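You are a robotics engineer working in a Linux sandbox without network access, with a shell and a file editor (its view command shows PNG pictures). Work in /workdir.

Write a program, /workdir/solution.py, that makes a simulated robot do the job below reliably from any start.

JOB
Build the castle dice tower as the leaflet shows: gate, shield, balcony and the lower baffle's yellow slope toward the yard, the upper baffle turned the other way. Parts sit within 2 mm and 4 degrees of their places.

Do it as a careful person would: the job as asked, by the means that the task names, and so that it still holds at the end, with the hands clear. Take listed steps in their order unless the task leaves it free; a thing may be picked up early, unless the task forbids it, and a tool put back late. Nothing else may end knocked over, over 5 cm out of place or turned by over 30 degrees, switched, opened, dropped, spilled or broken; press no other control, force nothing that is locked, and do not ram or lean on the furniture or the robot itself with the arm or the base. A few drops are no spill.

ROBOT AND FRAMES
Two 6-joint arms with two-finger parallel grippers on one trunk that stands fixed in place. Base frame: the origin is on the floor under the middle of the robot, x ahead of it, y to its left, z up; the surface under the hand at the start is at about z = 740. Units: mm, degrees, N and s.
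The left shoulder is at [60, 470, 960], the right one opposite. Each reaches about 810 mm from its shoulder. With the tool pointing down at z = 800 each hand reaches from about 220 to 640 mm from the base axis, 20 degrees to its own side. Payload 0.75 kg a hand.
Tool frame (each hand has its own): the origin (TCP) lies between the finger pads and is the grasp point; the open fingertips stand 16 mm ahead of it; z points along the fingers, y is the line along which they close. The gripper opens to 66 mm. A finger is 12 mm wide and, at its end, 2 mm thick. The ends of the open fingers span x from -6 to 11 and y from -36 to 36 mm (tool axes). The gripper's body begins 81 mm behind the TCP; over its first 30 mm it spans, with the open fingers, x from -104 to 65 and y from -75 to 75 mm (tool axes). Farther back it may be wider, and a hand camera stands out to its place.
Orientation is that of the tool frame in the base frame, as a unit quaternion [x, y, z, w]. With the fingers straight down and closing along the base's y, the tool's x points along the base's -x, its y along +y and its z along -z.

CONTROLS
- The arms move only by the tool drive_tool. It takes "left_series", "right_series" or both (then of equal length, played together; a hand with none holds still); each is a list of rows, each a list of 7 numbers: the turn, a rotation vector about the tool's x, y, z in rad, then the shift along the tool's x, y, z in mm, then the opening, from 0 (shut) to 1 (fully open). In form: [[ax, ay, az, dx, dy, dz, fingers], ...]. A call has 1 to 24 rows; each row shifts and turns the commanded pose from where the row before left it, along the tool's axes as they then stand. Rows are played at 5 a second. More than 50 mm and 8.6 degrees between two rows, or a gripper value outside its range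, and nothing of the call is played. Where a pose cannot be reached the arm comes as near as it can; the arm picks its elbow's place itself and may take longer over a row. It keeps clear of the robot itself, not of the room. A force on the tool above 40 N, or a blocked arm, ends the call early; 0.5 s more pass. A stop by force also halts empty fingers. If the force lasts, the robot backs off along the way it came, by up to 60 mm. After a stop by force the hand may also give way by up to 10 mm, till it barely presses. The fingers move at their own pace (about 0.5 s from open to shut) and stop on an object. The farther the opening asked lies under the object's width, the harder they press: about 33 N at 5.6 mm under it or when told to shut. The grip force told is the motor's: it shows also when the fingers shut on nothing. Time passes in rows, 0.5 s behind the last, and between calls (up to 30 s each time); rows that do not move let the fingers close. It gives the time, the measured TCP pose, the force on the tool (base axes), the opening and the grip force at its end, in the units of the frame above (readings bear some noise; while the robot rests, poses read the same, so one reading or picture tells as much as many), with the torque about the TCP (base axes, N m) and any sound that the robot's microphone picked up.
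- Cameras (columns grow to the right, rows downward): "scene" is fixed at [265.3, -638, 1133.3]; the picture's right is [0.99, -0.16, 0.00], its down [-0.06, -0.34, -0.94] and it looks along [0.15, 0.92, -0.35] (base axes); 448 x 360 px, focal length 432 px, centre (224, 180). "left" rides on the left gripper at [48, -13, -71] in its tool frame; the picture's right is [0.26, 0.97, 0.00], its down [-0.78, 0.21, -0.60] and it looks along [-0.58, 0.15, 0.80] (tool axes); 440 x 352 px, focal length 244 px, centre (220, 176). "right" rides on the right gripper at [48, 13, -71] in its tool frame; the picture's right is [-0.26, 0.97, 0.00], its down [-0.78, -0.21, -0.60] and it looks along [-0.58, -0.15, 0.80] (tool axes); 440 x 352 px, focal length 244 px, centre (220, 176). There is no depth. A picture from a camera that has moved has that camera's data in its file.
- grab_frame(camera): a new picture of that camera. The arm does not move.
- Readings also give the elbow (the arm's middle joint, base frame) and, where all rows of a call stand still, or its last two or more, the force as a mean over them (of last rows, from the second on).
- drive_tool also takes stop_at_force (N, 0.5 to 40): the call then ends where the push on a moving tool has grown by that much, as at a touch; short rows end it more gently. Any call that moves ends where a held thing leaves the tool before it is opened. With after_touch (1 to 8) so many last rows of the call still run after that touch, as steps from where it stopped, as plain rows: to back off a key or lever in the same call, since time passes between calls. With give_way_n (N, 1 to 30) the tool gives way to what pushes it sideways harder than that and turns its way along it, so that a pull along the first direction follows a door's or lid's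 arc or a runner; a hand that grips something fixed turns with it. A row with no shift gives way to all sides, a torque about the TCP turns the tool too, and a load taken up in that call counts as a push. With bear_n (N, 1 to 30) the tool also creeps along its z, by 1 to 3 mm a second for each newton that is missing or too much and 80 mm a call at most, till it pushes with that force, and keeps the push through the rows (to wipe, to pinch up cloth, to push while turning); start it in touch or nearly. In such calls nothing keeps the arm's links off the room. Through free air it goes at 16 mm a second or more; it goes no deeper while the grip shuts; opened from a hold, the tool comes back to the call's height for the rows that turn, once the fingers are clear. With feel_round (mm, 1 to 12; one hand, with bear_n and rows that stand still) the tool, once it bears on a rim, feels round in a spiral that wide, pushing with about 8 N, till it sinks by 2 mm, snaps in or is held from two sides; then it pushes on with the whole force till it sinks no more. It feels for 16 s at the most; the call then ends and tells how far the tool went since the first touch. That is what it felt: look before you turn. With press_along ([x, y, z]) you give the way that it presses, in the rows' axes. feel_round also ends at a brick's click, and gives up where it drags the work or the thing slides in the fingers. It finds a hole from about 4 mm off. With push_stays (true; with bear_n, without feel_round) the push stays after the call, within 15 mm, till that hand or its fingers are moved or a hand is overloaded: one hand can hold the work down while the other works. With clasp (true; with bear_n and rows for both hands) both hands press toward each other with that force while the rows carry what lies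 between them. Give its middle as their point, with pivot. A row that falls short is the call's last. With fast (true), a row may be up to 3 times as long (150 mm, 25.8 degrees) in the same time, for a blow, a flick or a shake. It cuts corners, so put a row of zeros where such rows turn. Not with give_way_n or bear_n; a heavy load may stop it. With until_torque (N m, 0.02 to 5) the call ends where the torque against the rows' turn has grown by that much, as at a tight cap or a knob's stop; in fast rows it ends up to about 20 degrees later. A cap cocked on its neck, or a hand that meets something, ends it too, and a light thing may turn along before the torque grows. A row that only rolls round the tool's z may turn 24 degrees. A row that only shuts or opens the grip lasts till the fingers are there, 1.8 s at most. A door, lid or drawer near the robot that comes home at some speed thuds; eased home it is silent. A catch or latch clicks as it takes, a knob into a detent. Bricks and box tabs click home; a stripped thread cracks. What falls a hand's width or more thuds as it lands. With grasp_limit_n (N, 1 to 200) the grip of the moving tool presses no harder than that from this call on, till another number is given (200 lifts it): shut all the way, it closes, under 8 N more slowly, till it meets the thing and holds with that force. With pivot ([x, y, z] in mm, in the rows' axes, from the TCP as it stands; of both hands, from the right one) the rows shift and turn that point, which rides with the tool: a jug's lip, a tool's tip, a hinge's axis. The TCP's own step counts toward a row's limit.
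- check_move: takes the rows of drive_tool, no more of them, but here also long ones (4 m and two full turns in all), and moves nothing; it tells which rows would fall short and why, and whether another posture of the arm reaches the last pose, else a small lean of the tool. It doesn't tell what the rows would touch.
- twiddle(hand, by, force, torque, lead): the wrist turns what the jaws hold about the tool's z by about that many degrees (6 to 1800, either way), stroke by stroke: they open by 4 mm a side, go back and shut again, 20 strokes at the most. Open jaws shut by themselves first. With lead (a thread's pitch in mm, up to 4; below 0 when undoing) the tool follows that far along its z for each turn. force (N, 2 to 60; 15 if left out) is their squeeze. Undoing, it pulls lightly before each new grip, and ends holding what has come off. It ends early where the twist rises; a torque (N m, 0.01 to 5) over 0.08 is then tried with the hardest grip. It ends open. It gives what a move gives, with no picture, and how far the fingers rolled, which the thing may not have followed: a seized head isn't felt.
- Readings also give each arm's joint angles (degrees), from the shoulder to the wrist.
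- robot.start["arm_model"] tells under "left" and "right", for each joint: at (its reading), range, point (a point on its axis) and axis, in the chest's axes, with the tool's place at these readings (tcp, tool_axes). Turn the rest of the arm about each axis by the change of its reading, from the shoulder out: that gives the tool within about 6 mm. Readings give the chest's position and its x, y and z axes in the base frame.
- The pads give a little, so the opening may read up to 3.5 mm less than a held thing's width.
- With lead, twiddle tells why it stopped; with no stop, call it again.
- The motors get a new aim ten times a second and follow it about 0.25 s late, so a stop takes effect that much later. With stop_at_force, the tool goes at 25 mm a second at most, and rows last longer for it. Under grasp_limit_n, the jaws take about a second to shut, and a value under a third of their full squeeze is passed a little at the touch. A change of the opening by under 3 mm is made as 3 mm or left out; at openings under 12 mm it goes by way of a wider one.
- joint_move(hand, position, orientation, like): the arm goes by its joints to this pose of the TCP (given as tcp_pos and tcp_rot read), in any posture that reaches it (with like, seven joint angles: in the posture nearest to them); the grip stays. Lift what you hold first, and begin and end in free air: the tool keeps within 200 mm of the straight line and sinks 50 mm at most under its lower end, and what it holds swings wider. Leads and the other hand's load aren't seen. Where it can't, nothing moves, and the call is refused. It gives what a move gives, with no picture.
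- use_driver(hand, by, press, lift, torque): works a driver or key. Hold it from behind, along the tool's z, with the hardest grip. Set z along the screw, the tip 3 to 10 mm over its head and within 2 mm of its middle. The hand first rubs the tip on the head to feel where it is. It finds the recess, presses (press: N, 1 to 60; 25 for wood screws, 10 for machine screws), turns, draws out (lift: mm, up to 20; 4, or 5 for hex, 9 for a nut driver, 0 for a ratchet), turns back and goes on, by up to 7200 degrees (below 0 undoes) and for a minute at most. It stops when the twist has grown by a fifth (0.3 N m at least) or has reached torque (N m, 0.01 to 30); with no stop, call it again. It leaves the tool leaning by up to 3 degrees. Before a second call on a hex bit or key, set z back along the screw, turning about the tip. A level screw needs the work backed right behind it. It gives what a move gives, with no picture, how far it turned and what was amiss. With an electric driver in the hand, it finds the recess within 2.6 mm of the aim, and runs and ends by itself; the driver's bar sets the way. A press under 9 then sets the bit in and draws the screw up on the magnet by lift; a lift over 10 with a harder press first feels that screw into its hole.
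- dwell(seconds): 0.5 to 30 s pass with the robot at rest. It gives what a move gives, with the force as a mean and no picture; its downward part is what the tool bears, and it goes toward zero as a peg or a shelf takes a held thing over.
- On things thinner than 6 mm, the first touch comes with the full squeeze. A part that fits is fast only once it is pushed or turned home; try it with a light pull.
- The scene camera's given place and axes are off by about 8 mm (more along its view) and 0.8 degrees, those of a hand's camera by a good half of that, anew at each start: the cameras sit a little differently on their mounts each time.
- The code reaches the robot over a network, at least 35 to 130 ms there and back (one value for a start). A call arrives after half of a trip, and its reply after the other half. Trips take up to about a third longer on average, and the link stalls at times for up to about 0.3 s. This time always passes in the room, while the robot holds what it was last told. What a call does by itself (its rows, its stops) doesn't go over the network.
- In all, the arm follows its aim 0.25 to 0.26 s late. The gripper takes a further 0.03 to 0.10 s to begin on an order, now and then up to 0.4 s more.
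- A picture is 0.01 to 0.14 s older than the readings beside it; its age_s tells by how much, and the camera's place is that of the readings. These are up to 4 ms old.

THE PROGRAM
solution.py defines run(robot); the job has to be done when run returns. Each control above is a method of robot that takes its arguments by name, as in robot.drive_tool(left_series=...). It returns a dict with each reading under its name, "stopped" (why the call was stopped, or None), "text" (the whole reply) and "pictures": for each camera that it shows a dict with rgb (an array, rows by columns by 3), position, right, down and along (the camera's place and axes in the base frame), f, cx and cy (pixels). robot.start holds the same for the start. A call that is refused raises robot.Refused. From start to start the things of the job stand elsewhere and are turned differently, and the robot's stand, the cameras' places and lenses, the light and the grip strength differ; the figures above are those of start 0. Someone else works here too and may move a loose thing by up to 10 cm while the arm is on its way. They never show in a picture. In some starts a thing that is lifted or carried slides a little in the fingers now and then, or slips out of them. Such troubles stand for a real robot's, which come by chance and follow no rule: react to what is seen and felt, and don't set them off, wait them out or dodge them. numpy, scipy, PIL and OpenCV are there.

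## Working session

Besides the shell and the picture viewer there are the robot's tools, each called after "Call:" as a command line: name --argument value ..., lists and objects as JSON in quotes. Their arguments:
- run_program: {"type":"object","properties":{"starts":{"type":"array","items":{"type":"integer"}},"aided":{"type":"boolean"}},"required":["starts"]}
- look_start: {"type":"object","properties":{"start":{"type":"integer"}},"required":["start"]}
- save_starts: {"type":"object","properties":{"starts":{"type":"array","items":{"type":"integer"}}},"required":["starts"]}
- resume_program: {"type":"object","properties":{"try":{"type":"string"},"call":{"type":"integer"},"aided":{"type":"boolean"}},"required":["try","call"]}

Start 0 reads:
clock: 0.0
left_tcp_pos: [396.9, 264.8, 1057.1]
left_tcp_rot: [0.001, 1.0, 0.004, -0.004]
left_wrist_force: [-1.4, -0.2, -0.1]
left_torque: [0.01, 0.02, -0.05]
left_finger_gap: 66.0
left_grip_force: 0.0
left_joint angles: [31.4, 7.2, 0.0, 81.5, 0.0, 91.9, 31.2]
left_elbow: [143.0, 420.0, 1249.8]
right_tcp_pos: [343.6, -84.1, 1012.9]
right_tcp_rot: [0.0, 1.0, -0.006, -0.004]
right_wrist_force: [1.1, 0.7, 0.8]
right_torque: [-0.01, 0.05, -0.02]
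right_finger_gap: 66.0
right_grip_force: 0.1
right_joint angles: [53.7, 25.2, 0.0, 63.5, -0.1, 92.1, 53.7]
right_elbow: [168.0, -323.1, 1206.0]
chest position: [0.1, -0.2, 960.2]
chest axes: [[1.0, 0.0, 0.0], [0.0, 1.0, 0.0], [0.0, 0.0, 1.0]]
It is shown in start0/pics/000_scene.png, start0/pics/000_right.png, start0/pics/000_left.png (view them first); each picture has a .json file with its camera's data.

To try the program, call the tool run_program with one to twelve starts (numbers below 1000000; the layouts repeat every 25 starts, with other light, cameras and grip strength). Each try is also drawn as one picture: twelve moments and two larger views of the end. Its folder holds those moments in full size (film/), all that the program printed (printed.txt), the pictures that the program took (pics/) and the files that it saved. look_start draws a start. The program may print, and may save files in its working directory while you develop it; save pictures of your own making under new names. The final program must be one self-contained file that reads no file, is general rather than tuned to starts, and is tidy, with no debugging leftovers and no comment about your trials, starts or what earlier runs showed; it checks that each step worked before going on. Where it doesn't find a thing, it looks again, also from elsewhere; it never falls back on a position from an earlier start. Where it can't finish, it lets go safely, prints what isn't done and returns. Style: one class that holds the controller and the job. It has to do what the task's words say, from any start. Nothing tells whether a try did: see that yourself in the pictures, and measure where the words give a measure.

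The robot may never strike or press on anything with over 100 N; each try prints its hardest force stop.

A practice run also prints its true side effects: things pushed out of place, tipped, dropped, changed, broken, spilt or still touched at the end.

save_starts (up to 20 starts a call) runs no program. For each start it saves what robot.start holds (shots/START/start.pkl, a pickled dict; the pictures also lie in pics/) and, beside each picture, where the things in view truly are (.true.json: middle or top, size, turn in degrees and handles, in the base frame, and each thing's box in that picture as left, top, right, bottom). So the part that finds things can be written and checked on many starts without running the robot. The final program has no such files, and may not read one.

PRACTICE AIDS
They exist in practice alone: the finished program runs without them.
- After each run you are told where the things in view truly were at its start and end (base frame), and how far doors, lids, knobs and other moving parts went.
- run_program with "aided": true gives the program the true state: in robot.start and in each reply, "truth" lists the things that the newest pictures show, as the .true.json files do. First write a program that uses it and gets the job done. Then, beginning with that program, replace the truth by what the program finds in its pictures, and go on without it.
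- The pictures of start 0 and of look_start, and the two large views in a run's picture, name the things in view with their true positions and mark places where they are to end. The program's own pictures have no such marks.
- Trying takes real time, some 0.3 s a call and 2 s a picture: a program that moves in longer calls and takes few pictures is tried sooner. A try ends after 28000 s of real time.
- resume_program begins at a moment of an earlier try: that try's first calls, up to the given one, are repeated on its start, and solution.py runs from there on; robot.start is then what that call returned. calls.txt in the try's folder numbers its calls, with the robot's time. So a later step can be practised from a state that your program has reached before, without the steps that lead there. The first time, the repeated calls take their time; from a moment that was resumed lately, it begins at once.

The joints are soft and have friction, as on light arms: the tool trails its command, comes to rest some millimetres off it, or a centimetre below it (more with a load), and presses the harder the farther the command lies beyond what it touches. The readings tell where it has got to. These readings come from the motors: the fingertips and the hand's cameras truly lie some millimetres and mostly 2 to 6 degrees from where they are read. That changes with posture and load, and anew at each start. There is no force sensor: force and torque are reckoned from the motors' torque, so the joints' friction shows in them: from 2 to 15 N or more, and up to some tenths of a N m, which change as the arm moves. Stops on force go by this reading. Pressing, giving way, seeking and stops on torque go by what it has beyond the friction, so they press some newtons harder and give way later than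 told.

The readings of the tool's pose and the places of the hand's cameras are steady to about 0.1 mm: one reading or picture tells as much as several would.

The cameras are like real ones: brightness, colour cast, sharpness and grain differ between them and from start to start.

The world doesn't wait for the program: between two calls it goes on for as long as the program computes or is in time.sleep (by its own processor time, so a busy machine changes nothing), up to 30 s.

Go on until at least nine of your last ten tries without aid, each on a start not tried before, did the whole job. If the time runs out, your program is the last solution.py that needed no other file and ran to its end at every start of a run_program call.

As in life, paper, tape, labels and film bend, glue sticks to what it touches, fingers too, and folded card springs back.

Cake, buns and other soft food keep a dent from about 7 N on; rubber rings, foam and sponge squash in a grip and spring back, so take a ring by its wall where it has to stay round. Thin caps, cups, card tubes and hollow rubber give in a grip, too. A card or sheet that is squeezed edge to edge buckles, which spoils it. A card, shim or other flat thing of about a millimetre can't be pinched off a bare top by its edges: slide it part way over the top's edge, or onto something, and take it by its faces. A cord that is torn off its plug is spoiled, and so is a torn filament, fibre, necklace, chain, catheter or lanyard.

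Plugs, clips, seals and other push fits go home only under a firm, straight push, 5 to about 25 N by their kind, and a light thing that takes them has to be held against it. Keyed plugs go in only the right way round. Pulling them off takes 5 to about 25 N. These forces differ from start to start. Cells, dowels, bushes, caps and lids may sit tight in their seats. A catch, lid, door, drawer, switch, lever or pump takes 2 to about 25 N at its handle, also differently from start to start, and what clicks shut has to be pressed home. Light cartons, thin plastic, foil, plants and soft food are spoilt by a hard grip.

```bash
cd /workdir; ls -laR . | head -50; cat start0/pics/*.json; nproc; python3 -c "import numpy, scipy, cv2, sys; print(sys.version, numpy.__version__, scipy.__version__, cv2.__version__)"
```

```text
.:
total 16
drwxr-xr-x  4 agent agent 4096 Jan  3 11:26 .
drwxr-xr-x 22 root  root  4096 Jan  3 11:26 ..
drwxr-xr-x  2 agent agent 4096 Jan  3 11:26 pics
drwxr-xr-x  3 agent agent 4096 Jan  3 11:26 start0

./pics:
total 8
drwxr-xr-x 2 agent agent 4096 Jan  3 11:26 .
drwxr-xr-x 4 agent agent 4096 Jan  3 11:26 ..

./start0:
total 12
drwxr-xr-x 3 agent agent 4096 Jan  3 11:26 .
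drwxr-xr-x 4 agent agent 4096 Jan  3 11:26 ..
drwxr-xr-x 2 agent agent 4096 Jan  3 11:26 pics

./start0/pics:
total 644
drwxr-xr-x 2 agent agent   4096 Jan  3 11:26 .
drwxr-xr-x 3 agent agent   4096 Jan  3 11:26 ..
-rw-r--r-- 1 agent agent    196 Jan  1  1970 000_left.json
-rw-r--r-- 1 agent agent 239161 Jan  1  1970 000_left.png
-rw-r--r-- 1 agent agent    196 Jan  1  1970 000_right.json
-rw-r--r-- 1 agent agent 185353 Jan  1  1970 000_right.png
-rw-r--r-- 1 agent agent    196 Jan  1  1970 000_scene.json
-rw-r--r-- 1 agent agent 205832 Jan  1  1970 000_scene.png
{"position": [348.7, 251.7, 1129.7], "right": [-0.2557, 0.9667, 0.0085], "down": [0.7809, 0.2015, 0.5912], "along": [0.5698, 0.1577, -0.8065], "f": 244.2, "cx": 220.0, "cy": 176.0, "age_s": 0.041}{"position": [297.3, -69.2, 1083.4], "right": [0.2546, 0.967, -0.0127], "down": [0.7801, -0.1975, 0.5937], "along": [0.5716, -0.161, -0.8045], "f": 244.2, "cx": 220.0, "cy": 176.0, "age_s": 0.029}{"position": [265.3, -638.0, 1133.3], "right": [0.9864, -0.1645, 0.0], "down": [-0.0572, -0.3429, -0.9376], "along": [0.1542, 0.9249, -0.3476], "f": 431.6, "cx": 224.0, "cy": 180.0, "age_s": 0.09}2
3.13.15 (main, Aug  5 2026, 12:25:43) [GCC 15.3.0] 2.3.5 1.16.1 4.12.0
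```

View /workdir/start0/pics/000_scene.png

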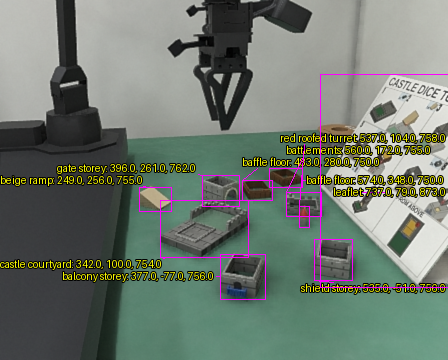

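View /workdir/start0/pics/000_right.png

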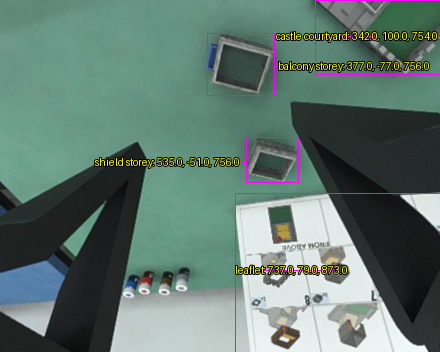

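View /workdir/start0/pics/000_left.png

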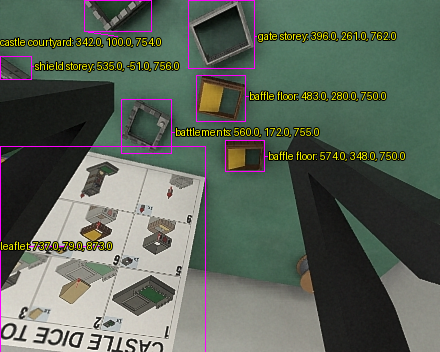

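Call:
save_starts --starts '[0,1,2,3,4,5,6,7,8,9,10,11]'

```text
shots/0: start.pkl, pics/000_scene.true.json, pics/000_right.true.json, pics/000_left.true.json
shots/1: start.pkl, pics/000_scene.true.json, pics/000_right.true.json, pics/000_left.true.json
shots/2: start.pkl, pics/000_scene.true.json, pics/000_right.true.json, pics/000_left.true.json
shots/3: start.pkl, pics/000_scene.true.json, pics/000_right.true.json, pics/000_left.true.json
shots/4: start.pkl, pics/000_scene.true.json, pics/000_right.true.json, pics/000_left.true.json
shots/5: start.pkl, pics/000_scene.true.json, pics/000_right.true.json, pics/000_left.true.json
shots/6: start.pkl, pics/000_scene.true.json, pics/000_right.true.json, pics/000_left.true.json
shots/7: start.pkl, pics/000_scene.true.json, pics/000_right.true.json, pics/000_left.true.json
shots/8: start.pkl, pics/000_scene.true.json, pics/000_right.true.json, pics/000_left.true.json
shots/9: start.pkl, pics/000_scene.true.json, pics/000_right.true.json, pics/000_left.true.json
shots/10: start.pkl, pics/000_scene.true.json, pics/000_right.true.json, pics/000_left.true.json
shots/11: start.pkl, pics/000_scene.true.json, pics/000_right.true.json, pics/000_left.true.json
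```

Call:
look_start --start 1

```text
clock: 0.0
left_tcp_pos: [300.4, 189.0, 1079.2]
left_tcp_rot: [0.001, 1.0, 0.004, -0.004]
left_wrist_force: [-0.3, 0.5, -0.2]
left_torque: [0.02, 0.06, 0.02]
left_finger_gap: 66.0
left_grip_force: 0.1
left_joint angles: [49.5, 2.6, 0.0, 83.2, 0.0, 94.9, 49.4]
left_elbow: [107.0, 413.9, 1257.0]
right_tcp_pos: [325.0, -140.6, 1031.6]
right_tcp_rot: [0.0, 1.0, -0.004, -0.004]
right_wrist_force: [0.1, 0.1, 0.8]
right_torque: [-0.07, -0.01, 0.01]
right_finger_gap: 66.0
right_grip_force: 0.1
right_joint angles: [51.2, 12.9, 0.0, 78.5, 0.0, 89.2, 51.1]
right_elbow: [138.2, -372.0, 1239.2]
chest position: [0.2, 0.1, 959.9]
chest axes: [[1.0, 0.0, 0.0], [0.0, 1.0, 0.0], [0.0, 0.0, 1.0]]
pictures: runs/002_start1/pics/000_scene.png, runs/002_start1/pics/000_right.png, runs/002_start1/pics/000_left.png
```

```bash
cd /workdir; ls -R shots/0 runs; cat shots/0/pics/000_scene.true.json; echo; python3 -c "
import pickle
d=pickle.load(open('shots/0/start.pkl','rb'))
for k,v in d.items():
    if k=='pictures':
        for c,p in v.items(): print(c,{a:(b if a!='rgb' else b.shape) for a,b in p.items()})
    else: print(k,':',v)
"
```

```text
runs:
002_start1

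runs/002_start1:
pics

runs/002_start1/pics:
000_left.json
000_left.png
000_right.json
000_right.png
000_scene.json
000_scene.png

shots/0:
pics
start.pkl

shots/0/pics:
000_left.json
000_left.png
000_left.true.json
000_right.json
000_right.png
000_right.true.json
000_scene.json
000_scene.png
000_scene.true.json
{"time_s": 0.0, "things": [{"name": "castle courtyard", "centre": [342.0, 100.0, 754.0], "size": [96.0, 152.0, 29.0], "yaw": 135.0, "tilt": 0, "foot_top_z": [740.0, 769.0], "box": [160, 200, 248, 257]}, {"name": "beige ramp", "centre": [249.0, 256.0, 755.0], "size": [43.0, 55.0, 31.0], "yaw": 52.0, "tilt": 0, "foot_top_z": [740.0, 771.0], "box": [139, 187, 171, 211]}, {"name": "gate storey", "centre": [396.0, 261.0, 762.0], "size": [54.0, 66.0, 45.0], "yaw": 37.0, "tilt": 0, "foot_top_z": [740.0, 785.0], "box": [202, 175, 239, 206]}, {"name": "baffle floor", "centre": [483.0, 280.0, 750.0], "size": [54.0, 66.0, 21.0], "yaw": 2.0, "tilt": 0, "foot_top_z": [740.0, 761.0], "box": [242, 180, 272, 200]}, {"name": "shield storey", "centre": [535.0, -51.0, 756.0], "size": [54.0, 66.0, 33.0], "yaw": 153.0, "tilt": 0, "foot_top_z": [740.0, 773.0], "box": [314, 239, 352, 280]}, {"name": "baffle floor", "centre": [574.0, 348.0, 750.0], "size": [54.0, 66.0, 21.0], "yaw": 16.0, "tilt": 0, "foot_top_z": [740.0, 761.0], "box": [269, 168, 302, 187]}, {"name": "balcony storey", "centre": [377.0, -77.0, 756.0], "size": [54.0, 75.0, 33.0], "yaw": -26.0, "tilt": 0, "foot_top_z": [740.0, 773.0], "box": [220, 254, 265, 299]}, {"name": "battlements", "centre": [560.0, 172.0, 755.0], "size": [58.0, 70.0, 30.0], "yaw": 74.0, "tilt": 0, "foot_top_z": [740.0, 770.0], "box": [286, 192, 321, 216]}, {"name": "red roofed turret", "centre": [537.0, 104.0, 758.0], "size": [20.0, 20.0, 37.0], "yaw":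 -86.0, "tilt": 0, "foot_top_z": [740.0, 777.0], "box": [299, 206, 309, 227]}, {"name": "leaflet", "centre": [737.0, 79.0, 873.0], "size": [420.0, 193.0, 265.0], "yaw": -91.0, "tilt": 0, "foot_top_z": [740.0, 1005.0], "box": [320, 74, 448, 287]}]}
stopped : None
text : clock: 0.0
left_tcp_pos: [396.9, 264.8, 1057.1]
left_tcp_rot: [0.001, 1.0, 0.004, -0.004]
left_wrist_force: [-1.4, -0.2, -0.1]
left_torque: [0.01, 0.02, -0.05]
left_finger_gap: 66.0
left_grip_force: 0.0
left_joint angles: [31.4, 7.2, 0.0, 81.5, 0.0, 91.9, 31.2]
left_elbow: [143.0, 420.0, 1249.8]
right_tcp_pos: [343.6, -84.1, 1012.9]
right_tcp_rot: [0.0, 1.0, -0.006, -0.004]
right_wrist_force: [1.1, 0.7, 0.8]
right_torque: [-0.01, 0.05, -0.02]
right_finger_gap: 66.0
right_grip_force: 0.1
right_joint angles: [53.7, 25.2, 0.0, 63.5, -0.1, 92.1, 53.7]
right_elbow: [168.0, -323.1, 1206.0]
chest position: [0.1, -0.2, 960.2]
chest axes: [[1.0, 0.0, 0.0], [0.0, 1.0, 0.0], [0.0, 0.0, 1.0]]
clock : 0.0
left_tcp_pos : [396.9, 264.8, 1057.1]
left_tcp_rot : [0.001, 1.0, 0.004, -0.004]
left_wrist_force : [-1.4, -0.2, -0.1]
left_torque : [0.01, 0.02, -0.05]
left_finger_gap : 66.0
left_grip_force : 0.0
left_joint angles : [31.4, 7.2, 0.0, 81.5, 0.0, 91.9, 31.2]
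left_elbow : [143.0, 420.0, 1249.8]
right_tcp_pos : [343.6, -84.1, 1012.9]
right_tcp_rot : [0.0, 1.0, -0.006, -0.004]
right_wrist_force : [1.1, 0.7, 0.8]
right_torque : [-0.01, 0.05, -0.02]
right_finger_gap : 66.0
right_grip_force : 0.1
right_joint angles : [53.7, 25.2, 0.0, 63.5, -0.1, 92.1, 53.7]
right_elbow : [168.0, -323.1, 1206.0]
chest position : [0.1, -0.2, 960.2]
chest axes : [[1.0, 0.0, 0.0], [0.0, 1.0, 0.0], [0.0, 0.0, 1.0]]
scene {'position': array([ 265.3, -638. , 1133.3]), 'right': array([ 0.9864, -0.1645,  0.    ]), 'down': array([-0.0572, -0.3429, -0.9376]), 'along': array([ 0.1542,  0.9249, -0.3476]), 'f': 431.6, 'cx': 224.0, 'cy': 180.0, 'age_s': 0.09, 'rgb': (360, 448, 3)}
right {'position': array([ 297.3,  -69.2, 1083.4]), 'right': array([ 0.2546,  0.967 , -0.0127]), 'down': array([ 0.7801, -0.1975,  0.5937]), 'along': array([ 0.5716, -0.161 , -0.8045]), 'f': 244.2, 'cx': 220.0, 'cy': 176.0, 'age_s': 0.029, 'rgb': (352, 440, 3)}
left {'position': array([ 348.7,  251.7, 1129.7]), 'right': array([-0.2557,  0.9667,  0.0085]), 'down': array([0.7809, 0.2015, 0.5912]), 'along': array([ 0.5698,  0.1577, -0.8065]), 'f': 244.2, 'cx': 220.0, 'cy': 176.0, 'age_s': 0.041, 'rgb': (352, 440, 3)}
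arm_model : {'left': {'at': [31.36, 7.23, 0.0, 81.49, -0.03, 91.93, 31.24], 'range': [[-175.0, 175.0], [-104.0, 70.0], [0.0, 0.0], [2.0, 178.0], [-175.0, 175.0], [-105.0, 126.0], [-175.0, 175.0]], 'point': [[60.0, 470.0, -48.1], [60.0, 470.0, 0.0], [60.0, 470.0, 0.0], [142.7, 419.6, 290.1], [313.5, 315.6, 294.6], [398.8, 263.5, 296.8], [397.8, 264.2, 192.1]], 'axis': [[0.0, 0.0, -1.0], [0.5203, 0.854, 0.0], [0.0, 0.0, 0.0], [0.5203, 0.854, 0.0], [-0.8537, 0.5202, -0.0223], [0.5203, 0.854, 0.0005], [0.0095, -0.0064, 0.9999]], 'slides': [False, False, False, False, False, False, False], 'tcp': [397.0, 264.8, 97.1], 'tool_axes': [[-1.0, 0.0011, 0.0087], [0.0011, 1.0, 0.0064], [-0.0087, 0.0064, -0.9999]]}, 'right': {'at': [53.72, 25.25, 0.0, 63.48, -0.06, 92.06, 53.66], 'range': [[-175.0, 175.0], [-104.0, 70.0], [0.0, 0.0], [2.0, 178.0], [-175.0, 175.0], [-105.0, 126.0], [-175.0, 175.0]], 'point': [[60.0, -470.0, -48.0], [60.0, -470.0, 0.0], [60.0, -470.0, 0.0], [167.6, -323.4, 245.9], [285.9, -162.2, 250.4], [345.1, -81.7, 252.6], [344.3, -82.9, 147.9]], 'axis': [[0.0, 0.0, 1.0], [-0.8061, 0.5918, 0.0], [0.0, 0.0, 0.0], [-0.8061, 0.5918, 0.0], [0.5916, 0.8059, 0.0223], [-0.8061, 0.5918, -0.001], [-0.0072, -0.0116, -0.9999]], 'slides': [False, False, False, False, False, False, False], 'tcp': [343.7, -84.0, 52.9], 'tool_axes': [[-1.0, -0.0002, 0.0064], [-0.0002, 0.9999, -0.0116], [-0.0064, -0.0116, -0.9999]]}}
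```

View /workdir/runs/002_start1/pics/000_scene.png

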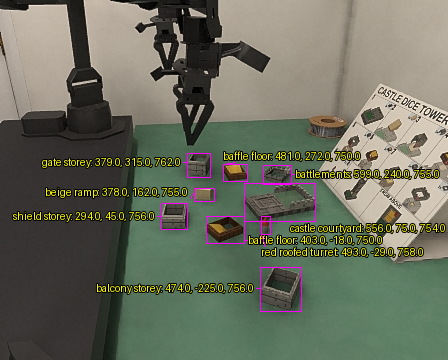

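```bash
cd /workdir; mkdir -p tmp; cat > show.py <<'E'
import sys, cv2, numpy as np
# usage: show.py out scale cols files...
out=sys.argv[1]; s=float(sys.argv[2]); cols=int(sys.argv[3])
ims=[cv2.imread(f) for f in sys.argv[4:]]
H=max(i.shape[0] for i in ims); W=max(i.shape[1] for i in ims)
ims=[cv2.resize(cv2.copyMakeBorder(i,0,H-i.shape[0],0,W-i.shape[1],cv2.BORDER_CONSTANT),None,fx=s,fy=s,interpolation=cv2.INTER_CUBIC) for i in ims]
while len(ims)%cols: ims.append(np.zeros_like(ims[0]))
cv2.imwrite(out,np.vstack([np.hstack(ims[i:i+cols]) for i in range(0,len(ims),cols)]))
E
python3 - <<'E'
import pickle, cv2, json
for s in range(12):
    d=pickle.load(open(f'/workdir/shots/{s}/start.pkl','rb'))
    th={}
    for c in ['scene','left','right']:
        for t in json.load(open(f'/workdir/shots/{s}/pics/000_{c}.true.json'))['things']:
            th[(t['name'],tuple(t['centre']))]=t
    print(s, d['left_tcp_pos'], d['right_tcp_pos'], d['pictures']['scene']['position'], d['pictures']['scene']['f'], d['pictures']['left']['f'], d['pictures']['right']['f'],d['chest position'])
    for k,t in sorted(th.items()): print('   ',t['name'],t['centre'],t['size'],t['yaw'],t['tilt'],t['foot_top_z'])
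E
python3 show.py tmp/a.png 3 1 shots/0/pics/000_scene.png;python3 show.py tmp/b.png 3 1 shots/0/pics/000_left.png
```

```text
0 [396.9, 264.8, 1057.1] [343.6, -84.1, 1012.9] [ 265.3 -638.  1133.3] 431.6 244.2 244.2 [0.1, -0.2, 960.2]
    baffle floor [483.0, 280.0, 750.0] [54.0, 66.0, 21.0] 2.0 0 [740.0, 761.0]
    baffle floor [574.0, 348.0, 750.0] [54.0, 66.0, 21.0] 16.0 0 [740.0, 761.0]
    balcony storey [377.0, -77.0, 756.0] [54.0, 75.0, 33.0] -26.0 0 [740.0, 773.0]
    battlements [560.0, 172.0, 755.0] [58.0, 70.0, 30.0] 74.0 0 [740.0, 770.0]
    beige ramp [249.0, 256.0, 755.0] [43.0, 55.0, 31.0] 52.0 0 [740.0, 771.0]
    castle courtyard [342.0, 100.0, 754.0] [96.0, 152.0, 29.0] 135.0 0 [740.0, 769.0]
    gate storey [396.0, 261.0, 762.0] [54.0, 66.0, 45.0] 37.0 0 [740.0, 785.0]
    leaflet [737.0, 79.0, 873.0] [420.0, 193.0, 265.0] -91.0 0 [740.0, 1005.0]
    red roofed turret [537.0, 104.0, 758.0] [20.0, 20.0, 37.0] -86.0 0 [740.0, 777.0]
    shield storey [535.0, -51.0, 756.0] [54.0, 66.0, 33.0] 153.0 0 [740.0, 773.0]
1 [300.4, 189.0, 1079.2] [325.0, -140.6, 1031.6] [ 279.3 -733.6 1225.6] 391.0 244.2 244.2 [0.2, 0.1, 959.9]
    baffle floor [403.0, -18.0, 750.0] [54.0, 66.0, 21.0] -65.0 0 [740.0, 761.0]
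    baffle floor [481.0, 272.0, 750.0] [54.0, 66.0, 21.0] -175.0 0 [740.0, 761.0]
    balcony storey [474.0, -225.0, 756.0] [54.0, 75.0, 33.0] 147.0 0 [740.0, 773.0]
    battlements [599.0, 240.0, 755.0] [58.0, 70.0, 30.0] -39.0 0 [740.0, 770.0]
    beige ramp [378.0, 162.0, 755.0] [43.0, 55.0, 31.0] 161.0 0 [740.0, 771.0]
    castle courtyard [556.0, 75.0, 754.0] [96.0, 152.0, 29.0] 100.0 0 [740.0, 769.0]
    gate storey [379.0, 315.0, 762.0] [54.0, 66.0, 45.0] 161.0 0 [740.0, 785.0]
    red roofed turret [493.0, -29.0, 758.0] [20.0, 20.0, 37.0] -90.0 0 [740.0, 777.0]
    shield storey [294.0, 45.0, 756.0] [54.0, 66.0, 33.0] 171.0 0 [740.0, 773.0]
2 [327.3, 136.2, 1057.6] [367.0, -201.2, 1027.8] [  85.6 -706.8 1100.8] 477.3 244.2 244.2 [0.1, -0.1, 959.9]
    baffle floor [631.0, 91.0, 750.0] [54.0, 66.0, 21.0] 166.0 0 [740.0, 761.0]
    baffle floor [747.0, 347.0, 750.0] [54.0, 66.0, 21.0] 10.0 0 [740.0, 761.0]
    balcony storey [473.0, -105.0, 756.0] [54.0, 75.0, 33.0] 169.0 0 [740.0, 773.0]
    battlements [616.0, -72.0, 755.0] [58.0, 70.0, 30.0] -151.0 0 [740.0, 770.0]
    beige ramp [600.0, 255.0, 755.0] [43.0, 55.0, 31.0] -43.0 0 [740.0, 771.0]
    castle courtyard [480.0, 55.0, 754.0] [96.0, 152.0, 29.0] 70.0 0 [740.0, 769.0]
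    gate storey [462.0, 241.0, 762.0] [54.0, 66.0, 45.0] 37.0 0 [740.0, 785.0]
    red roofed turret [660.0, -210.0, 758.0] [20.0, 20.0, 37.0] -23.0 0 [740.0, 777.0]
    shield storey [299.0, -49.0, 756.0] [54.0, 66.0, 33.0] 16.0 0 [740.0, 773.0]
3 [325.9, 139.8, 1058.9] [327.8, -135.6, 1041.7] [  221.2 -1089.9  1266.7] 494.5 244.2 244.2 [0.1, 0.2, 959.9]
    baffle floor [506.0, 362.0, 750.0] [54.0, 66.0, 21.0] -65.0 0 [740.0, 761.0]
    baffle floor [610.0, -13.0, 750.0] [54.0, 66.0, 21.0] -88.0 0 [740.0, 761.0]
    balcony storey [378.0, -154.0, 756.0] [54.0, 75.0, 33.0] 113.0 0 [740.0, 773.0]
    battlements [631.0, -209.0, 755.0] [58.0, 70.0, 30.0] 180.0 0 [740.0, 770.0]
    beige ramp [571.0, 122.0, 755.0] [43.0, 55.0, 31.0] -114.0 0 [740.0, 771.0]
    castle courtyard [402.0, 89.0, 754.0] [96.0, 152.0, 29.0] -60.0 0 [740.0, 769.0]
    gate storey [468.0, 265.0, 762.0] [54.0, 66.0, 45.0] -49.0 0 [740.0, 785.0]
    red roofed turret [487.0, -189.0, 758.0] [20.0, 20.0, 37.0] -50.0 0 [740.0, 777.0]
    shield storey [503.0, -38.0, 756.0] [54.0, 66.0, 33.0] 106.0 0 [740.0, 773.0]
4 [318.1, 156.7, 1060.2] [371.8, -190.9, 989.4] [ 150.1 -743.7 1140.7] 415.7 244.2 244.2 [0.1, -0.0, 960.2]
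    baffle floor [449.0, -74.0, 750.0] [54.0, 66.0, 21.0] 88.0 0 [740.0, 761.0]
    baffle floor [644.0, 237.0, 750.0] [54.0, 66.0, 21.0] 88.0 0 [740.0, 761.0]
    balcony storey [598.0, -228.0, 756.0] [54.0, 75.0, 33.0] 82.0 0 [740.0, 773.0]
    battlements [561.0, -56.0, 755.0] [58.0, 70.0, 30.0] 163.0 0 [740.0, 770.0]
    beige ramp [589.0, 313.0, 755.0] [43.0, 55.0, 31.0] -98.0 0 [740.0, 771.0]
    castle courtyard [356.0, 58.0, 754.0] [96.0, 152.0, 29.0] 174.0 0 [740.0, 769.0]
    gate storey [478.0, 212.0, 762.0] [54.0, 66.0, 45.0] 88.0 0 [740.0, 785.0]
    red roofed turret [446.0, 30.0, 758.0] [20.0, 20.0, 37.0] 38.0 0 [740.0, 777.0]
    shield storey [407.0, -207.0, 756.0] [54.0, 66.0, 33.0] 111.0 0 [740.0, 773.0]
5 [317.3, 158.6, 1058.3] [279.9, -76.6, 1047.8] [-218.5 -432.7 1073. ] 380.2 244.2 244.2 [0.1, 0.0, 959.9]
    baffle floor [487.0, 389.0, 750.0] [54.0, 66.0, 21.0] 138.0 0 [740.0, 761.0]
    baffle floor [607.0, 410.0, 750.0] [54.0, 66.0, 21.0] 126.0 0 [740.0, 761.0]
    balcony storey [506.0, -147.0, 756.0] [54.0, 75.0, 33.0] 57.0 0 [740.0, 773.0]
    battlements [440.0, 24.0, 755.0] [58.0, 70.0, 30.0] 7.0 0 [740.0, 770.0]
    beige ramp [329.0, 141.0, 755.0] [43.0, 55.0, 31.0] 69.0 0 [740.0, 771.0]
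    castle courtyard [561.0, 202.0, 754.0] [96.0, 152.0, 29.0] -72.0 0 [740.0, 769.0]
    gate storey [287.0, 242.0, 762.0] [54.0, 66.0, 45.0] -134.0 0 [740.0, 785.0]
    red roofed turret [322.0, -101.0, 758.0] [20.0, 20.0, 37.0] 145.0 0 [740.0, 777.0]
    shield storey [422.0, -75.0, 756.0] [54.0, 66.0, 33.0] -178.0 0 [740.0, 773.0]
6 [278.5, 82.0, 1056.5] [321.7, -266.7, 1085.3] [ -39.5 -743.1 1221.4] 419.4 244.2 244.2 [0.0, 0.1, 960.1]
    baffle floor [339.0, 9.0, 750.0] [54.0, 66.0, 21.0] 48.0 0 [740.0, 761.0]
    baffle floor [523.0, 77.0, 750.0] [54.0, 66.0, 21.0] -37.0 0 [740.0, 761.0]
    balcony storey [439.0, -371.0, 756.0] [54.0, 75.0, 33.0] 11.0 0 [740.0, 773.0]
    battlements [553.0, -354.0, 755.0] [58.0, 70.0, 30.0] 11.0 0 [740.0, 770.0]
    beige ramp [504.0, -258.0, 755.0] [43.0, 55.0, 31.0] -62.0 0 [740.0, 771.0]
    castle courtyard [494.0, -113.0, 754.0] [96.0, 152.0, 29.0] 175.0 0 [740.0, 769.0]
    gate storey [564.0, 226.0, 762.0] [54.0, 66.0, 45.0] 51.0 0 [740.0, 785.0]
    red roofed turret [593.0, -72.0, 758.0] [20.0, 20.0, 37.0] -77.0 0 [740.0, 777.0]
    shield storey [306.0, -138.0, 756.0] [54.0, 66.0, 33.0] -154.0 0 [740.0, 773.0]
7 [276.4, 88.8, 1077.8] [275.8, -91.0, 1077.7] [ 118.7 -599.2 1265.7] 489.8 244.2 244.2 [-0.0, -0.0, 959.9]
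    baffle floor [571.0, 390.0, 750.0] [54.0, 66.0, 21.0] 31.0 0 [740.0, 761.0]
    baffle floor [615.0, -88.0, 750.0] [54.0, 66.0, 21.0] -103.0 0 [740.0, 761.0]
    balcony storey [515.0, -147.0, 756.0] [54.0, 75.0, 33.0] -109.0 0 [740.0, 773.0]
    battlements [421.0, 139.0, 755.0] [58.0, 70.0, 30.0] 157.0 0 [740.0, 770.0]
    beige ramp [347.0, -110.0, 755.0] [43.0, 55.0, 31.0] -6.0 0 [740.0, 771.0]
    castle courtyard [567.0, 51.0, 754.0] [96.0, 152.0, 29.0] -75.0 0 [740.0, 769.0]
    gate storey [519.0, 236.0, 762.0] [54.0, 66.0, 45.0] 45.0 0 [740.0, 785.0]
    red roofed turret [434.0, 41.0, 758.0] [20.0, 20.0, 37.0] -32.0 0 [740.0, 777.0]
    shield storey [556.0, -260.0, 756.0] [54.0, 66.0, 33.0] -82.0 0 [740.0, 773.0]
8 [264.2, 120.8, 1068.3] [326.4, -136.7, 1049.1] [ 273.4 -754.6 1104.3] 411.5 244.2 244.2 [0.0, 0.1, 960.0]
    baffle floor [403.0, 53.0, 750.0] [54.0, 66.0, 21.0] 51.0 0 [740.0, 761.0]
    baffle floor [634.0, 235.0, 750.0] [54.0, 66.0, 21.0] 105.0 0 [740.0, 761.0]
    balcony storey [431.0, -220.0, 756.0] [54.0, 75.0, 33.0] -121.0 0 [740.0, 773.0]
    battlements [578.0, -203.0, 755.0] [58.0, 70.0, 30.0] 180.0 0 [740.0, 770.0]
    beige ramp [449.0, 301.0, 755.0] [43.0, 55.0, 31.0] -66.0 0 [740.0, 771.0]
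    castle courtyard [590.0, 18.0, 754.0] [96.0, 152.0, 29.0] 70.0 0 [740.0, 769.0]
    gate storey [615.0, 319.0, 762.0] [54.0, 66.0, 45.0] -84.0 0 [740.0, 785.0]
    red roofed turret [644.0, -151.0, 758.0] [20.0, 20.0, 37.0] -65.0 0 [740.0, 777.0]
    shield storey [429.0, -74.0, 756.0] [54.0, 66.0, 33.0] -20.0 0 [740.0, 773.0]
9 [326.2, 138.6, 1026.3] [344.3, -81.2, 1010.1] [ 223.3 -695.8 1058.1] 423.9 244.2 244.2 [0.2, 0.1, 960.1]
    baffle floor [585.0, 304.0, 750.0] [54.0, 66.0, 21.0] 173.0 0 [740.0, 761.0]
    baffle floor [725.0, 309.0, 750.0] [54.0, 66.0, 21.0] -61.0 0 [740.0, 761.0]
    balcony storey [594.0, -187.0, 756.0] [54.0, 75.0, 33.0] -130.0 0 [740.0, 773.0]
    battlements [554.0, 18.0, 755.0] [58.0, 70.0, 30.0] 158.0 0 [740.0, 770.0]
    beige ramp [567.0, 435.0, 755.0] [43.0, 55.0, 31.0] -144.0 0 [740.0, 771.0]
    castle courtyard [569.0, 176.0, 754.0] [96.0, 152.0, 29.0] 94.0 0 [740.0, 769.0]
    gate storey [425.0, 228.0, 762.0] [54.0, 66.0, 45.0] 177.0 0 [740.0, 785.0]
    red roofed turret [433.0, -95.0, 758.0] [20.0, 20.0, 37.0] -179.0 0 [740.0, 777.0]
    shield storey [444.0, -17.0, 756.0] [54.0, 66.0, 33.0] -72.0 0 [740.0, 773.0]
10 [337.7, 107.2, 1031.8] [433.7, -346.8, 1029.9] [  57.8 -769.  1179.4] 494.5 244.2 244.2 [0.0, 0.1, 960.0]
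    baffle floor [491.0, 268.0, 750.0] [54.0, 66.0, 21.0] 142.0 0 [740.0, 761.0]
    baffle floor [516.0, 142.0, 750.0] [54.0, 66.0, 21.0] 69.0 0 [740.0, 761.0]
    balcony storey [572.0, -242.0, 756.0] [54.0, 75.0, 33.0] -78.0 0 [740.0, 773.0]
    battlements [644.0, -52.0, 755.0] [58.0, 70.0, 30.0] -4.0 0 [740.0, 770.0]
    beige ramp [666.0, 122.0, 755.0] [43.0, 55.0, 31.0] -117.0 0 [740.0, 771.0]
    castle courtyard [462.0, -94.0, 754.0] [96.0, 152.0, 29.0] -99.0 0 [740.0, 769.0]
    gate storey [361.0, 34.0, 762.0] [54.0, 66.0, 45.0] 144.0 0 [740.0, 785.0]
    red roofed turret [368.0, -228.0, 758.0] [20.0, 20.0, 37.0] 72.0 0 [740.0, 777.0]
    shield storey [363.0, 144.0, 756.0] [54.0, 66.0, 33.0] -63.0 0 [740.0, 773.0]
11 [437.0, 372.5, 984.8] [289.2, -24.4, 1047.1] [  439.7 -1006.1  1236.1] 494.5 244.2 244.2 [0.0, 0.1, 960.2]
    baffle floor [349.0, 463.0, 750.0] [54.0, 66.0, 21.0] -60.0 0 [740.0, 761.0]
    baffle floor [589.0, 396.0, 750.0] [54.0, 66.0, 21.0] 98.0 0 [740.0, 761.0]
    balcony storey [323.0, 137.0, 756.0] [54.0, 75.0, 33.0] 142.0 0 [740.0, 773.0]
    battlements [481.0, 194.0, 755.0] [58.0, 70.0, 30.0] 67.0 0 [740.0, 770.0]
    beige ramp [535.0, 528.0, 755.0] [43.0, 55.0, 31.0] -174.0 0 [740.0, 771.0]
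    castle courtyard [400.0, 321.0, 754.0] [96.0, 152.0, 29.0] -73.0 0 [740.0, 769.0]
    gate storey [601.0, 77.0, 762.0] [54.0, 66.0, 45.0] -178.0 0 [740.0, 785.0]
    red roofed turret [437.0, 72.0, 758.0] [20.0, 20.0, 37.0] 86.0 0 [740.0, 777.0]
    shield storey [423.0, -131.0, 756.0] [54.0, 66.0, 33.0] -103.0 0 [740.0, 773.0]
```

View /workdir/tmp/a.png

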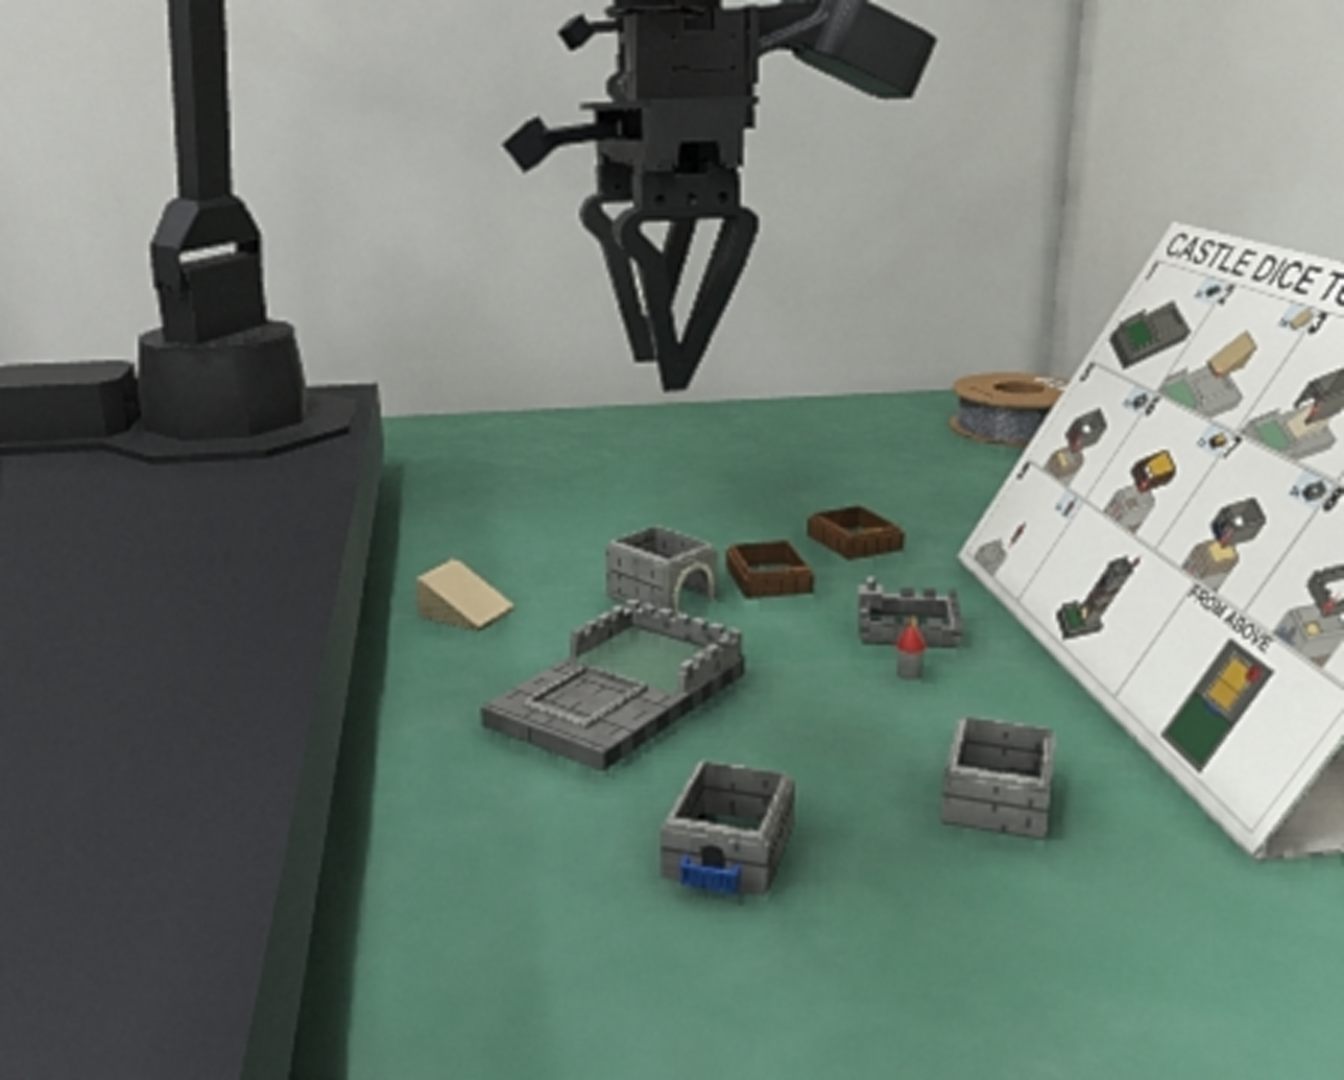

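View /workdir/tmp/b.png

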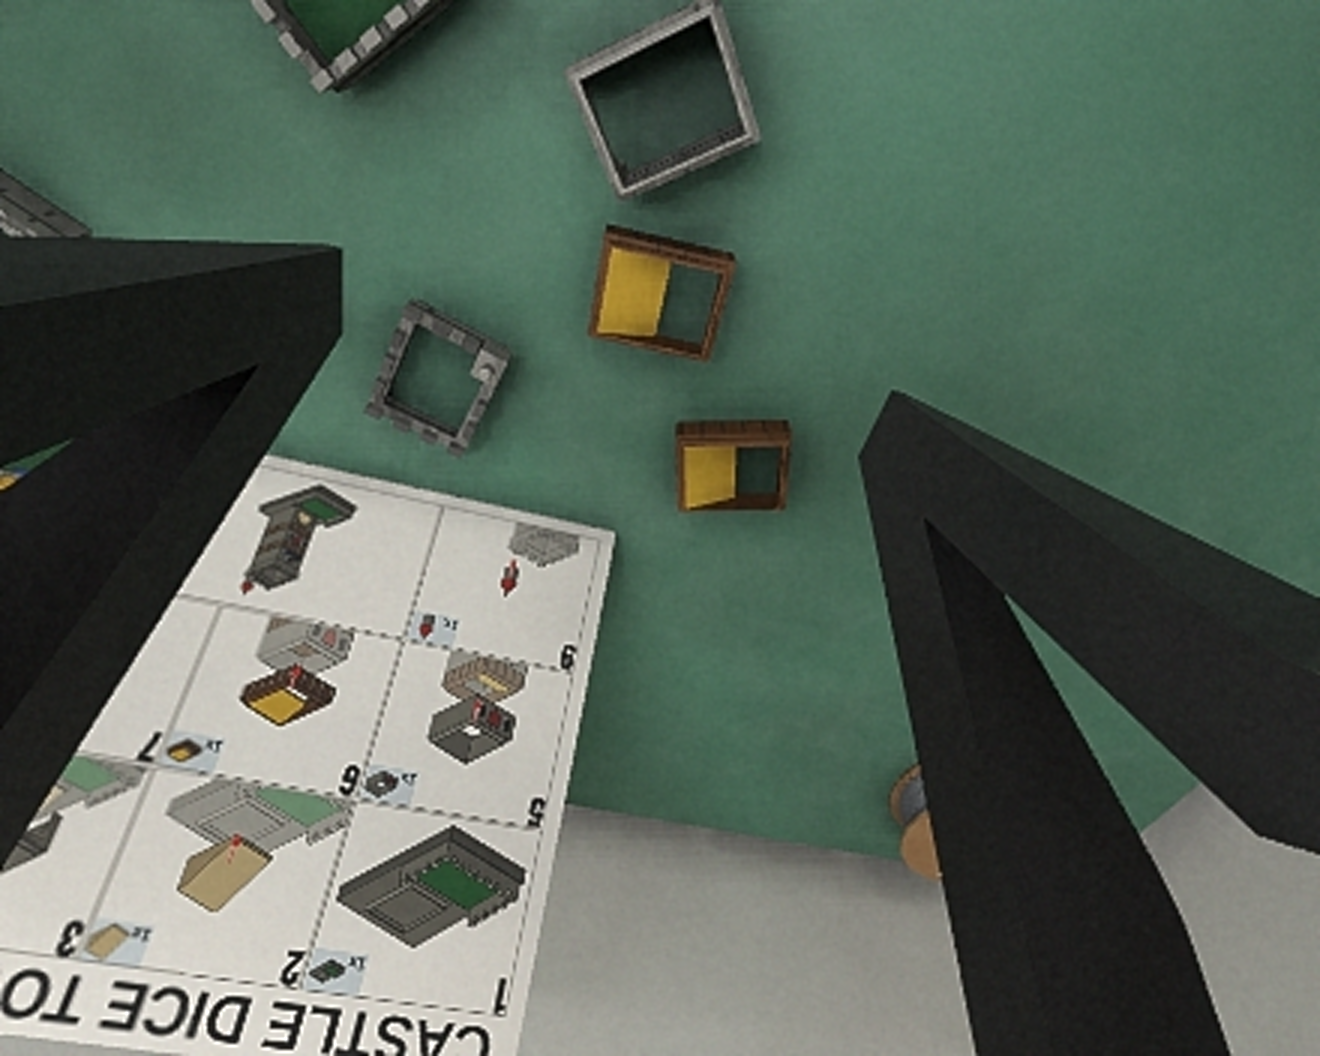

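```bash
cd /workdir; cat > solution.py <<'E'
import numpy as np, os, pickle
from scipy.spatial.transform import Rotation as Rot

CAMP={'left':np.array([48,-13,-71.]),'right':np.array([48,13,-71.])}
def camR(h):
    s=1 if h=='left' else -1
    M=np.array([[0.2557*s,0.9667,0],[-0.776,0.205*s,-0.596],[-0.577,0.1525*s,0.8025]]).T
    u,_,v=np.linalg.svd(M); return u@v
class X:
    def __init__(s,robot):
        s.r=robot; s.last=robot.start; s.log=[]
        s.cmd={h:s.pose(h) for h in ('left','right')}
        s.op={'left':1,'right':1}
    def pose(s,h):
        return np.array(s.last[h+'_tcp_pos'],float), Rot.from_quat(s.last[h+'_tcp_rot']).as_matrix()
    def move(s,h,p,R,**k):
        p0,R0=s.cmd[h]
        rv=Rot.from_matrix(R0.T@R).as_rotvec()
        n=int(max(1,np.ceil(np.linalg.norm(p-p0)/35),np.ceil(np.degrees(np.linalg.norm(rv))/8)))
        rows=[]; Rc=R0
        for i in range(n):
            rows.append([*(rv/n),*(Rc.T@(p-p0)/n),s.op[h]]); Rc=Rc@Rot.from_rotvec(rv/n).as_matrix()
        rows=[[float(v) for v in r] for r in rows]
        for i in range(0,n,24):
            s.last=s.r.drive_tool(**{h+'_series':rows[i:i+24]},**k)
        s.cmd[h]=(p,R)
        q,Q=s.pose(h)
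        print(h,'cmd',np.round(p,1),'err',np.round(q-p,1),np.round(np.degrees(Rot.from_matrix(Q@R.T).as_rotvec()),2),s.last['stopped'],list(s.last.get('pictures',{})),s.last['clock'],s.last[h+'_wrist_force'])
    def look(s,h,target,d,az,el_from_vert):
        # camera at distance d from target, tool yaw az, camera axis tilt
        Rd=np.diag([-1.,1,-1])
        R=Rot.from_euler('z',az,degrees=True).as_matrix()@Rot.from_euler('y',el_from_vert,degrees=True).as_matrix()@Rd
        C=R@camR(h)
        cp=np.array(target)-d*(R@np.array([-0.577,0.1525*(1 if h=='left' else -1),0.8025]))
        s.move(h,cp-R@CAMP[h],R)
        return s.grab(h)
    def grab(s,h):
        o=s.r.grab_frame(camera=h); s.log.append(o); return o
def run(robot):
    print(os.getcwd(), os.listdir('.'), os.path.exists('/workdir/show.py'), os.cpu_count())
    x=X(robot)
    print(robot.start['truth'])
    Rd=np.diag([-1.,1,-1])
    x.move('right',np.array([330,-300,1000.]),Rd)
    print(x.last['text']); print(x.last.keys())
    x.move('right',np.array([330,-300,1000.]),Rd)
    x.move('right',np.array([330,-300,1000.]),Rd)
    x.move('right',np.array([330,-301,1000.]),Rd)
    x.move('right',np.array([330,-302,1000.]),Rd)
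    x.move('right',np.array([330,-303,1000.]),Rd)
    x.move('right',np.array([330,-304,1000.]),Rd)
    x.move('right',np.array([330,-305,1000.]),Rd)
    for yy in (210,110,10):
        for xx,zz in ((775,925),(737,873),(690,810)):
            o=x.look('left',[xx,yy,zz],190,-10,-18)
    print(o['text']); print(o.keys())
    pickle.dump(x.log,open('log.pkl','wb'))
E
```

```text
(no output)
```

Call:
run_program --starts '[0]' --aided true

```text
start 0: the program ran to its end; ended at 21 s after 26 calls; force stops 0; side effects: none; picture: runs/003_start0/film.png
truly, at the start (base frame, mm): castle courtyard middle [342.0, 100.0, 754.0], turned 135.0 degrees; beige ramp middle [249.0, 256.0, 755.0], turned 52.0 degrees; gate storey middle [396.0, 261.0, 762.0], turned 37.0 degrees; baffle floor middle [483.0, 280.0, 750.0], turned 2.0 degrees; shield storey middle [535.0, -51.0, 756.0], turned 153.0 degrees; baffle floor middle [574.0, 348.0, 750.0], turned 16.0 degrees; balcony storey middle [377.0, -77.0, 756.0], turned -26.0 degrees; battlements middle [560.0, 172.0, 755.0], turned 74.0 degrees; red roofed turret middle [537.0, 104.0, 758.0], turned -86.0 degrees; leaflet middle [737.0, 79.0, 873.0], turned -91.0 degrees
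truly, at the end (base frame, mm): castle courtyard middle [342.0, 100.0, 754.0], turned 135.0 degrees; beige ramp middle [249.0, 256.0, 755.0], turned 52.0 degrees; gate storey middle [396.0, 261.0, 762.0], turned 37.0 degrees; baffle floor middle [483.0, 280.0, 750.0], turned 2.0 degrees; shield storey middle [535.0, -51.0, 756.0], turned 153.0 degrees; baffle floor middle [574.0, 348.0, 750.0], turned 16.0 degrees; balcony storey middle [377.0, -77.0, 756.0], turned -26.0 degrees; battlements middle [560.0, 172.0, 755.0], turned 74.0 degrees; red roofed turret middle [537.0, 104.0, 758.0], turned -86.0 degrees; leaflet middle [737.0, 79.0, 873.0], turned -91.0 degrees
]
right_wrist_force: [10.5, 7.1, 2.6]
right_torque: [-0.24, 0.16, 0.0]
right_finger_gap: 66.0
right_grip_force: 0.0
right_joint angles: [32.3, -5.1, 0.0, 108.3, 0.3, 77.5, 32.2]
right_elbow: [87.0, -452.8, 1264.1]
right joints allow a turn about the tool's z of: [140.0, -200.0]
chest position: [0.1, -0.2, 960.2]
chest axes: [[1.0, 0.0, 0.0], [0.0, 1.0, 0.0], [0.0, 0.0, 1.0]]
dict_keys(['stopped', 'text', 'clock', 'left_tcp_pos', 'left_tcp_rot', 'left_wrist_force', 'left_torque', 'left_finger_gap', 'left_grip_force', 'left_joint angles', 'left_elbow', 'right_tcp_pos', 'right_tcp_rot', 'right_wrist_force', 'right_torque', 'right_finger_gap', 'right_grip_force', 'right_joint angles', 'right_elbow', "right joints allow a turn about the tool's z of", 'chest position', 'chest axes', 'truth', 'pictures'])
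right cmd [ 330. -300. 1000.] err [ 1.5  2.  -3.7] [-0.11  0.69 -0.11] None [] 2.8 [11.3, 7.9, 3.4]
right cmd [ 330. -300. 1000.] err [ 1.5  2.  -3.7] [-0.11  0.69 -0.11] None [] 3.6 [11.8, 8.7, 2.7]
right cmd [ 330. -301. 1000.] err [ 1.3  1.8 -3.5] [-0.11  0.57  0.  ] None [] 4.6 [11.2, 7.5, 2.0]
right cmd [ 330. -302. 1000.] err [ 2.1  2.  -3.8] [0.   0.57 0.  ] None [] 5.4 [9.2, 6.3, 3.3]
right cmd [ 330. -303. 1000.] err [ 1.8  1.6 -3.8] [0.   0.57 0.  ] None [] 6.2 [10.7, 7.6, 2.3]
right cmd [ 330. -304. 1000.] err [ 1.3  1.2 -4.5] [-0.11  0.69  0.  ] None [] 7.0 [11.8, 6.9, 2.9]
right cmd [ 330. -305. 1000.] err [ 1.5  1.7 -4.1] [0.   0.57 0.  ] None [] 7.8 [11.6, 7.3, 2.4]
left cmd [689.7 208.8 983.4] err [-84.9  15.   25.9] [0.04 5.01 2.97] None [] 9.9 [-4.5, 2.8, 0.1]
left cmd [651.7 208.8 931.4] err [-88.5  16.    7.5] [1.38 7.09 3.02] None [] 11.3 [20.2, -10.3, 0.7]
left cmd [604.7 208.8 868.4] err [-95.4  14.3  15.6] [1.46 6.73 3.04] None [] 12.6 [15.2, -8.0, -1.5]
left cmd [689.7 108.8 983.4] err [-108.2   46.3   -5.6] [0.23 4.76 3.12] None [] 14.3 [-8.2, 5.2, -0.1]
left cmd [651.7 108.8 931.4] err [-115.    46.   -27.8] [1.97 7.15 3.  ] None [] 15.5 [20.8, -14.0, 0.6]
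left cmd [604.7 108.8 868.4] err [-120.5   44.4  -18.3] [1.9  6.58 3.11] None [] 16.9 [14.1, -11.5, -4.2]
left cmd [689.7   8.8 983.4] err [-138.5   80.3  -43. ] [0.07 4.19 3.1 ] None [] 18.6 [-2.0, 1.6, 2.2]
left cmd [651.7   8.8 931.4] err [-147.5   83.5  -68.2] [2.41 7.   3.07] None [] 19.9 [19.3, -17.9, -2.1]
left cmd [604.7   8.8 868.4] err [-151.5   81.4  -59.6] [2.22 6.32 3.17] None [] 21.2 [13.3, -14.7, -5.8]
taken
dict_keys(['stopped', 'text', 'taken', 'truth', 'pictures'])
```

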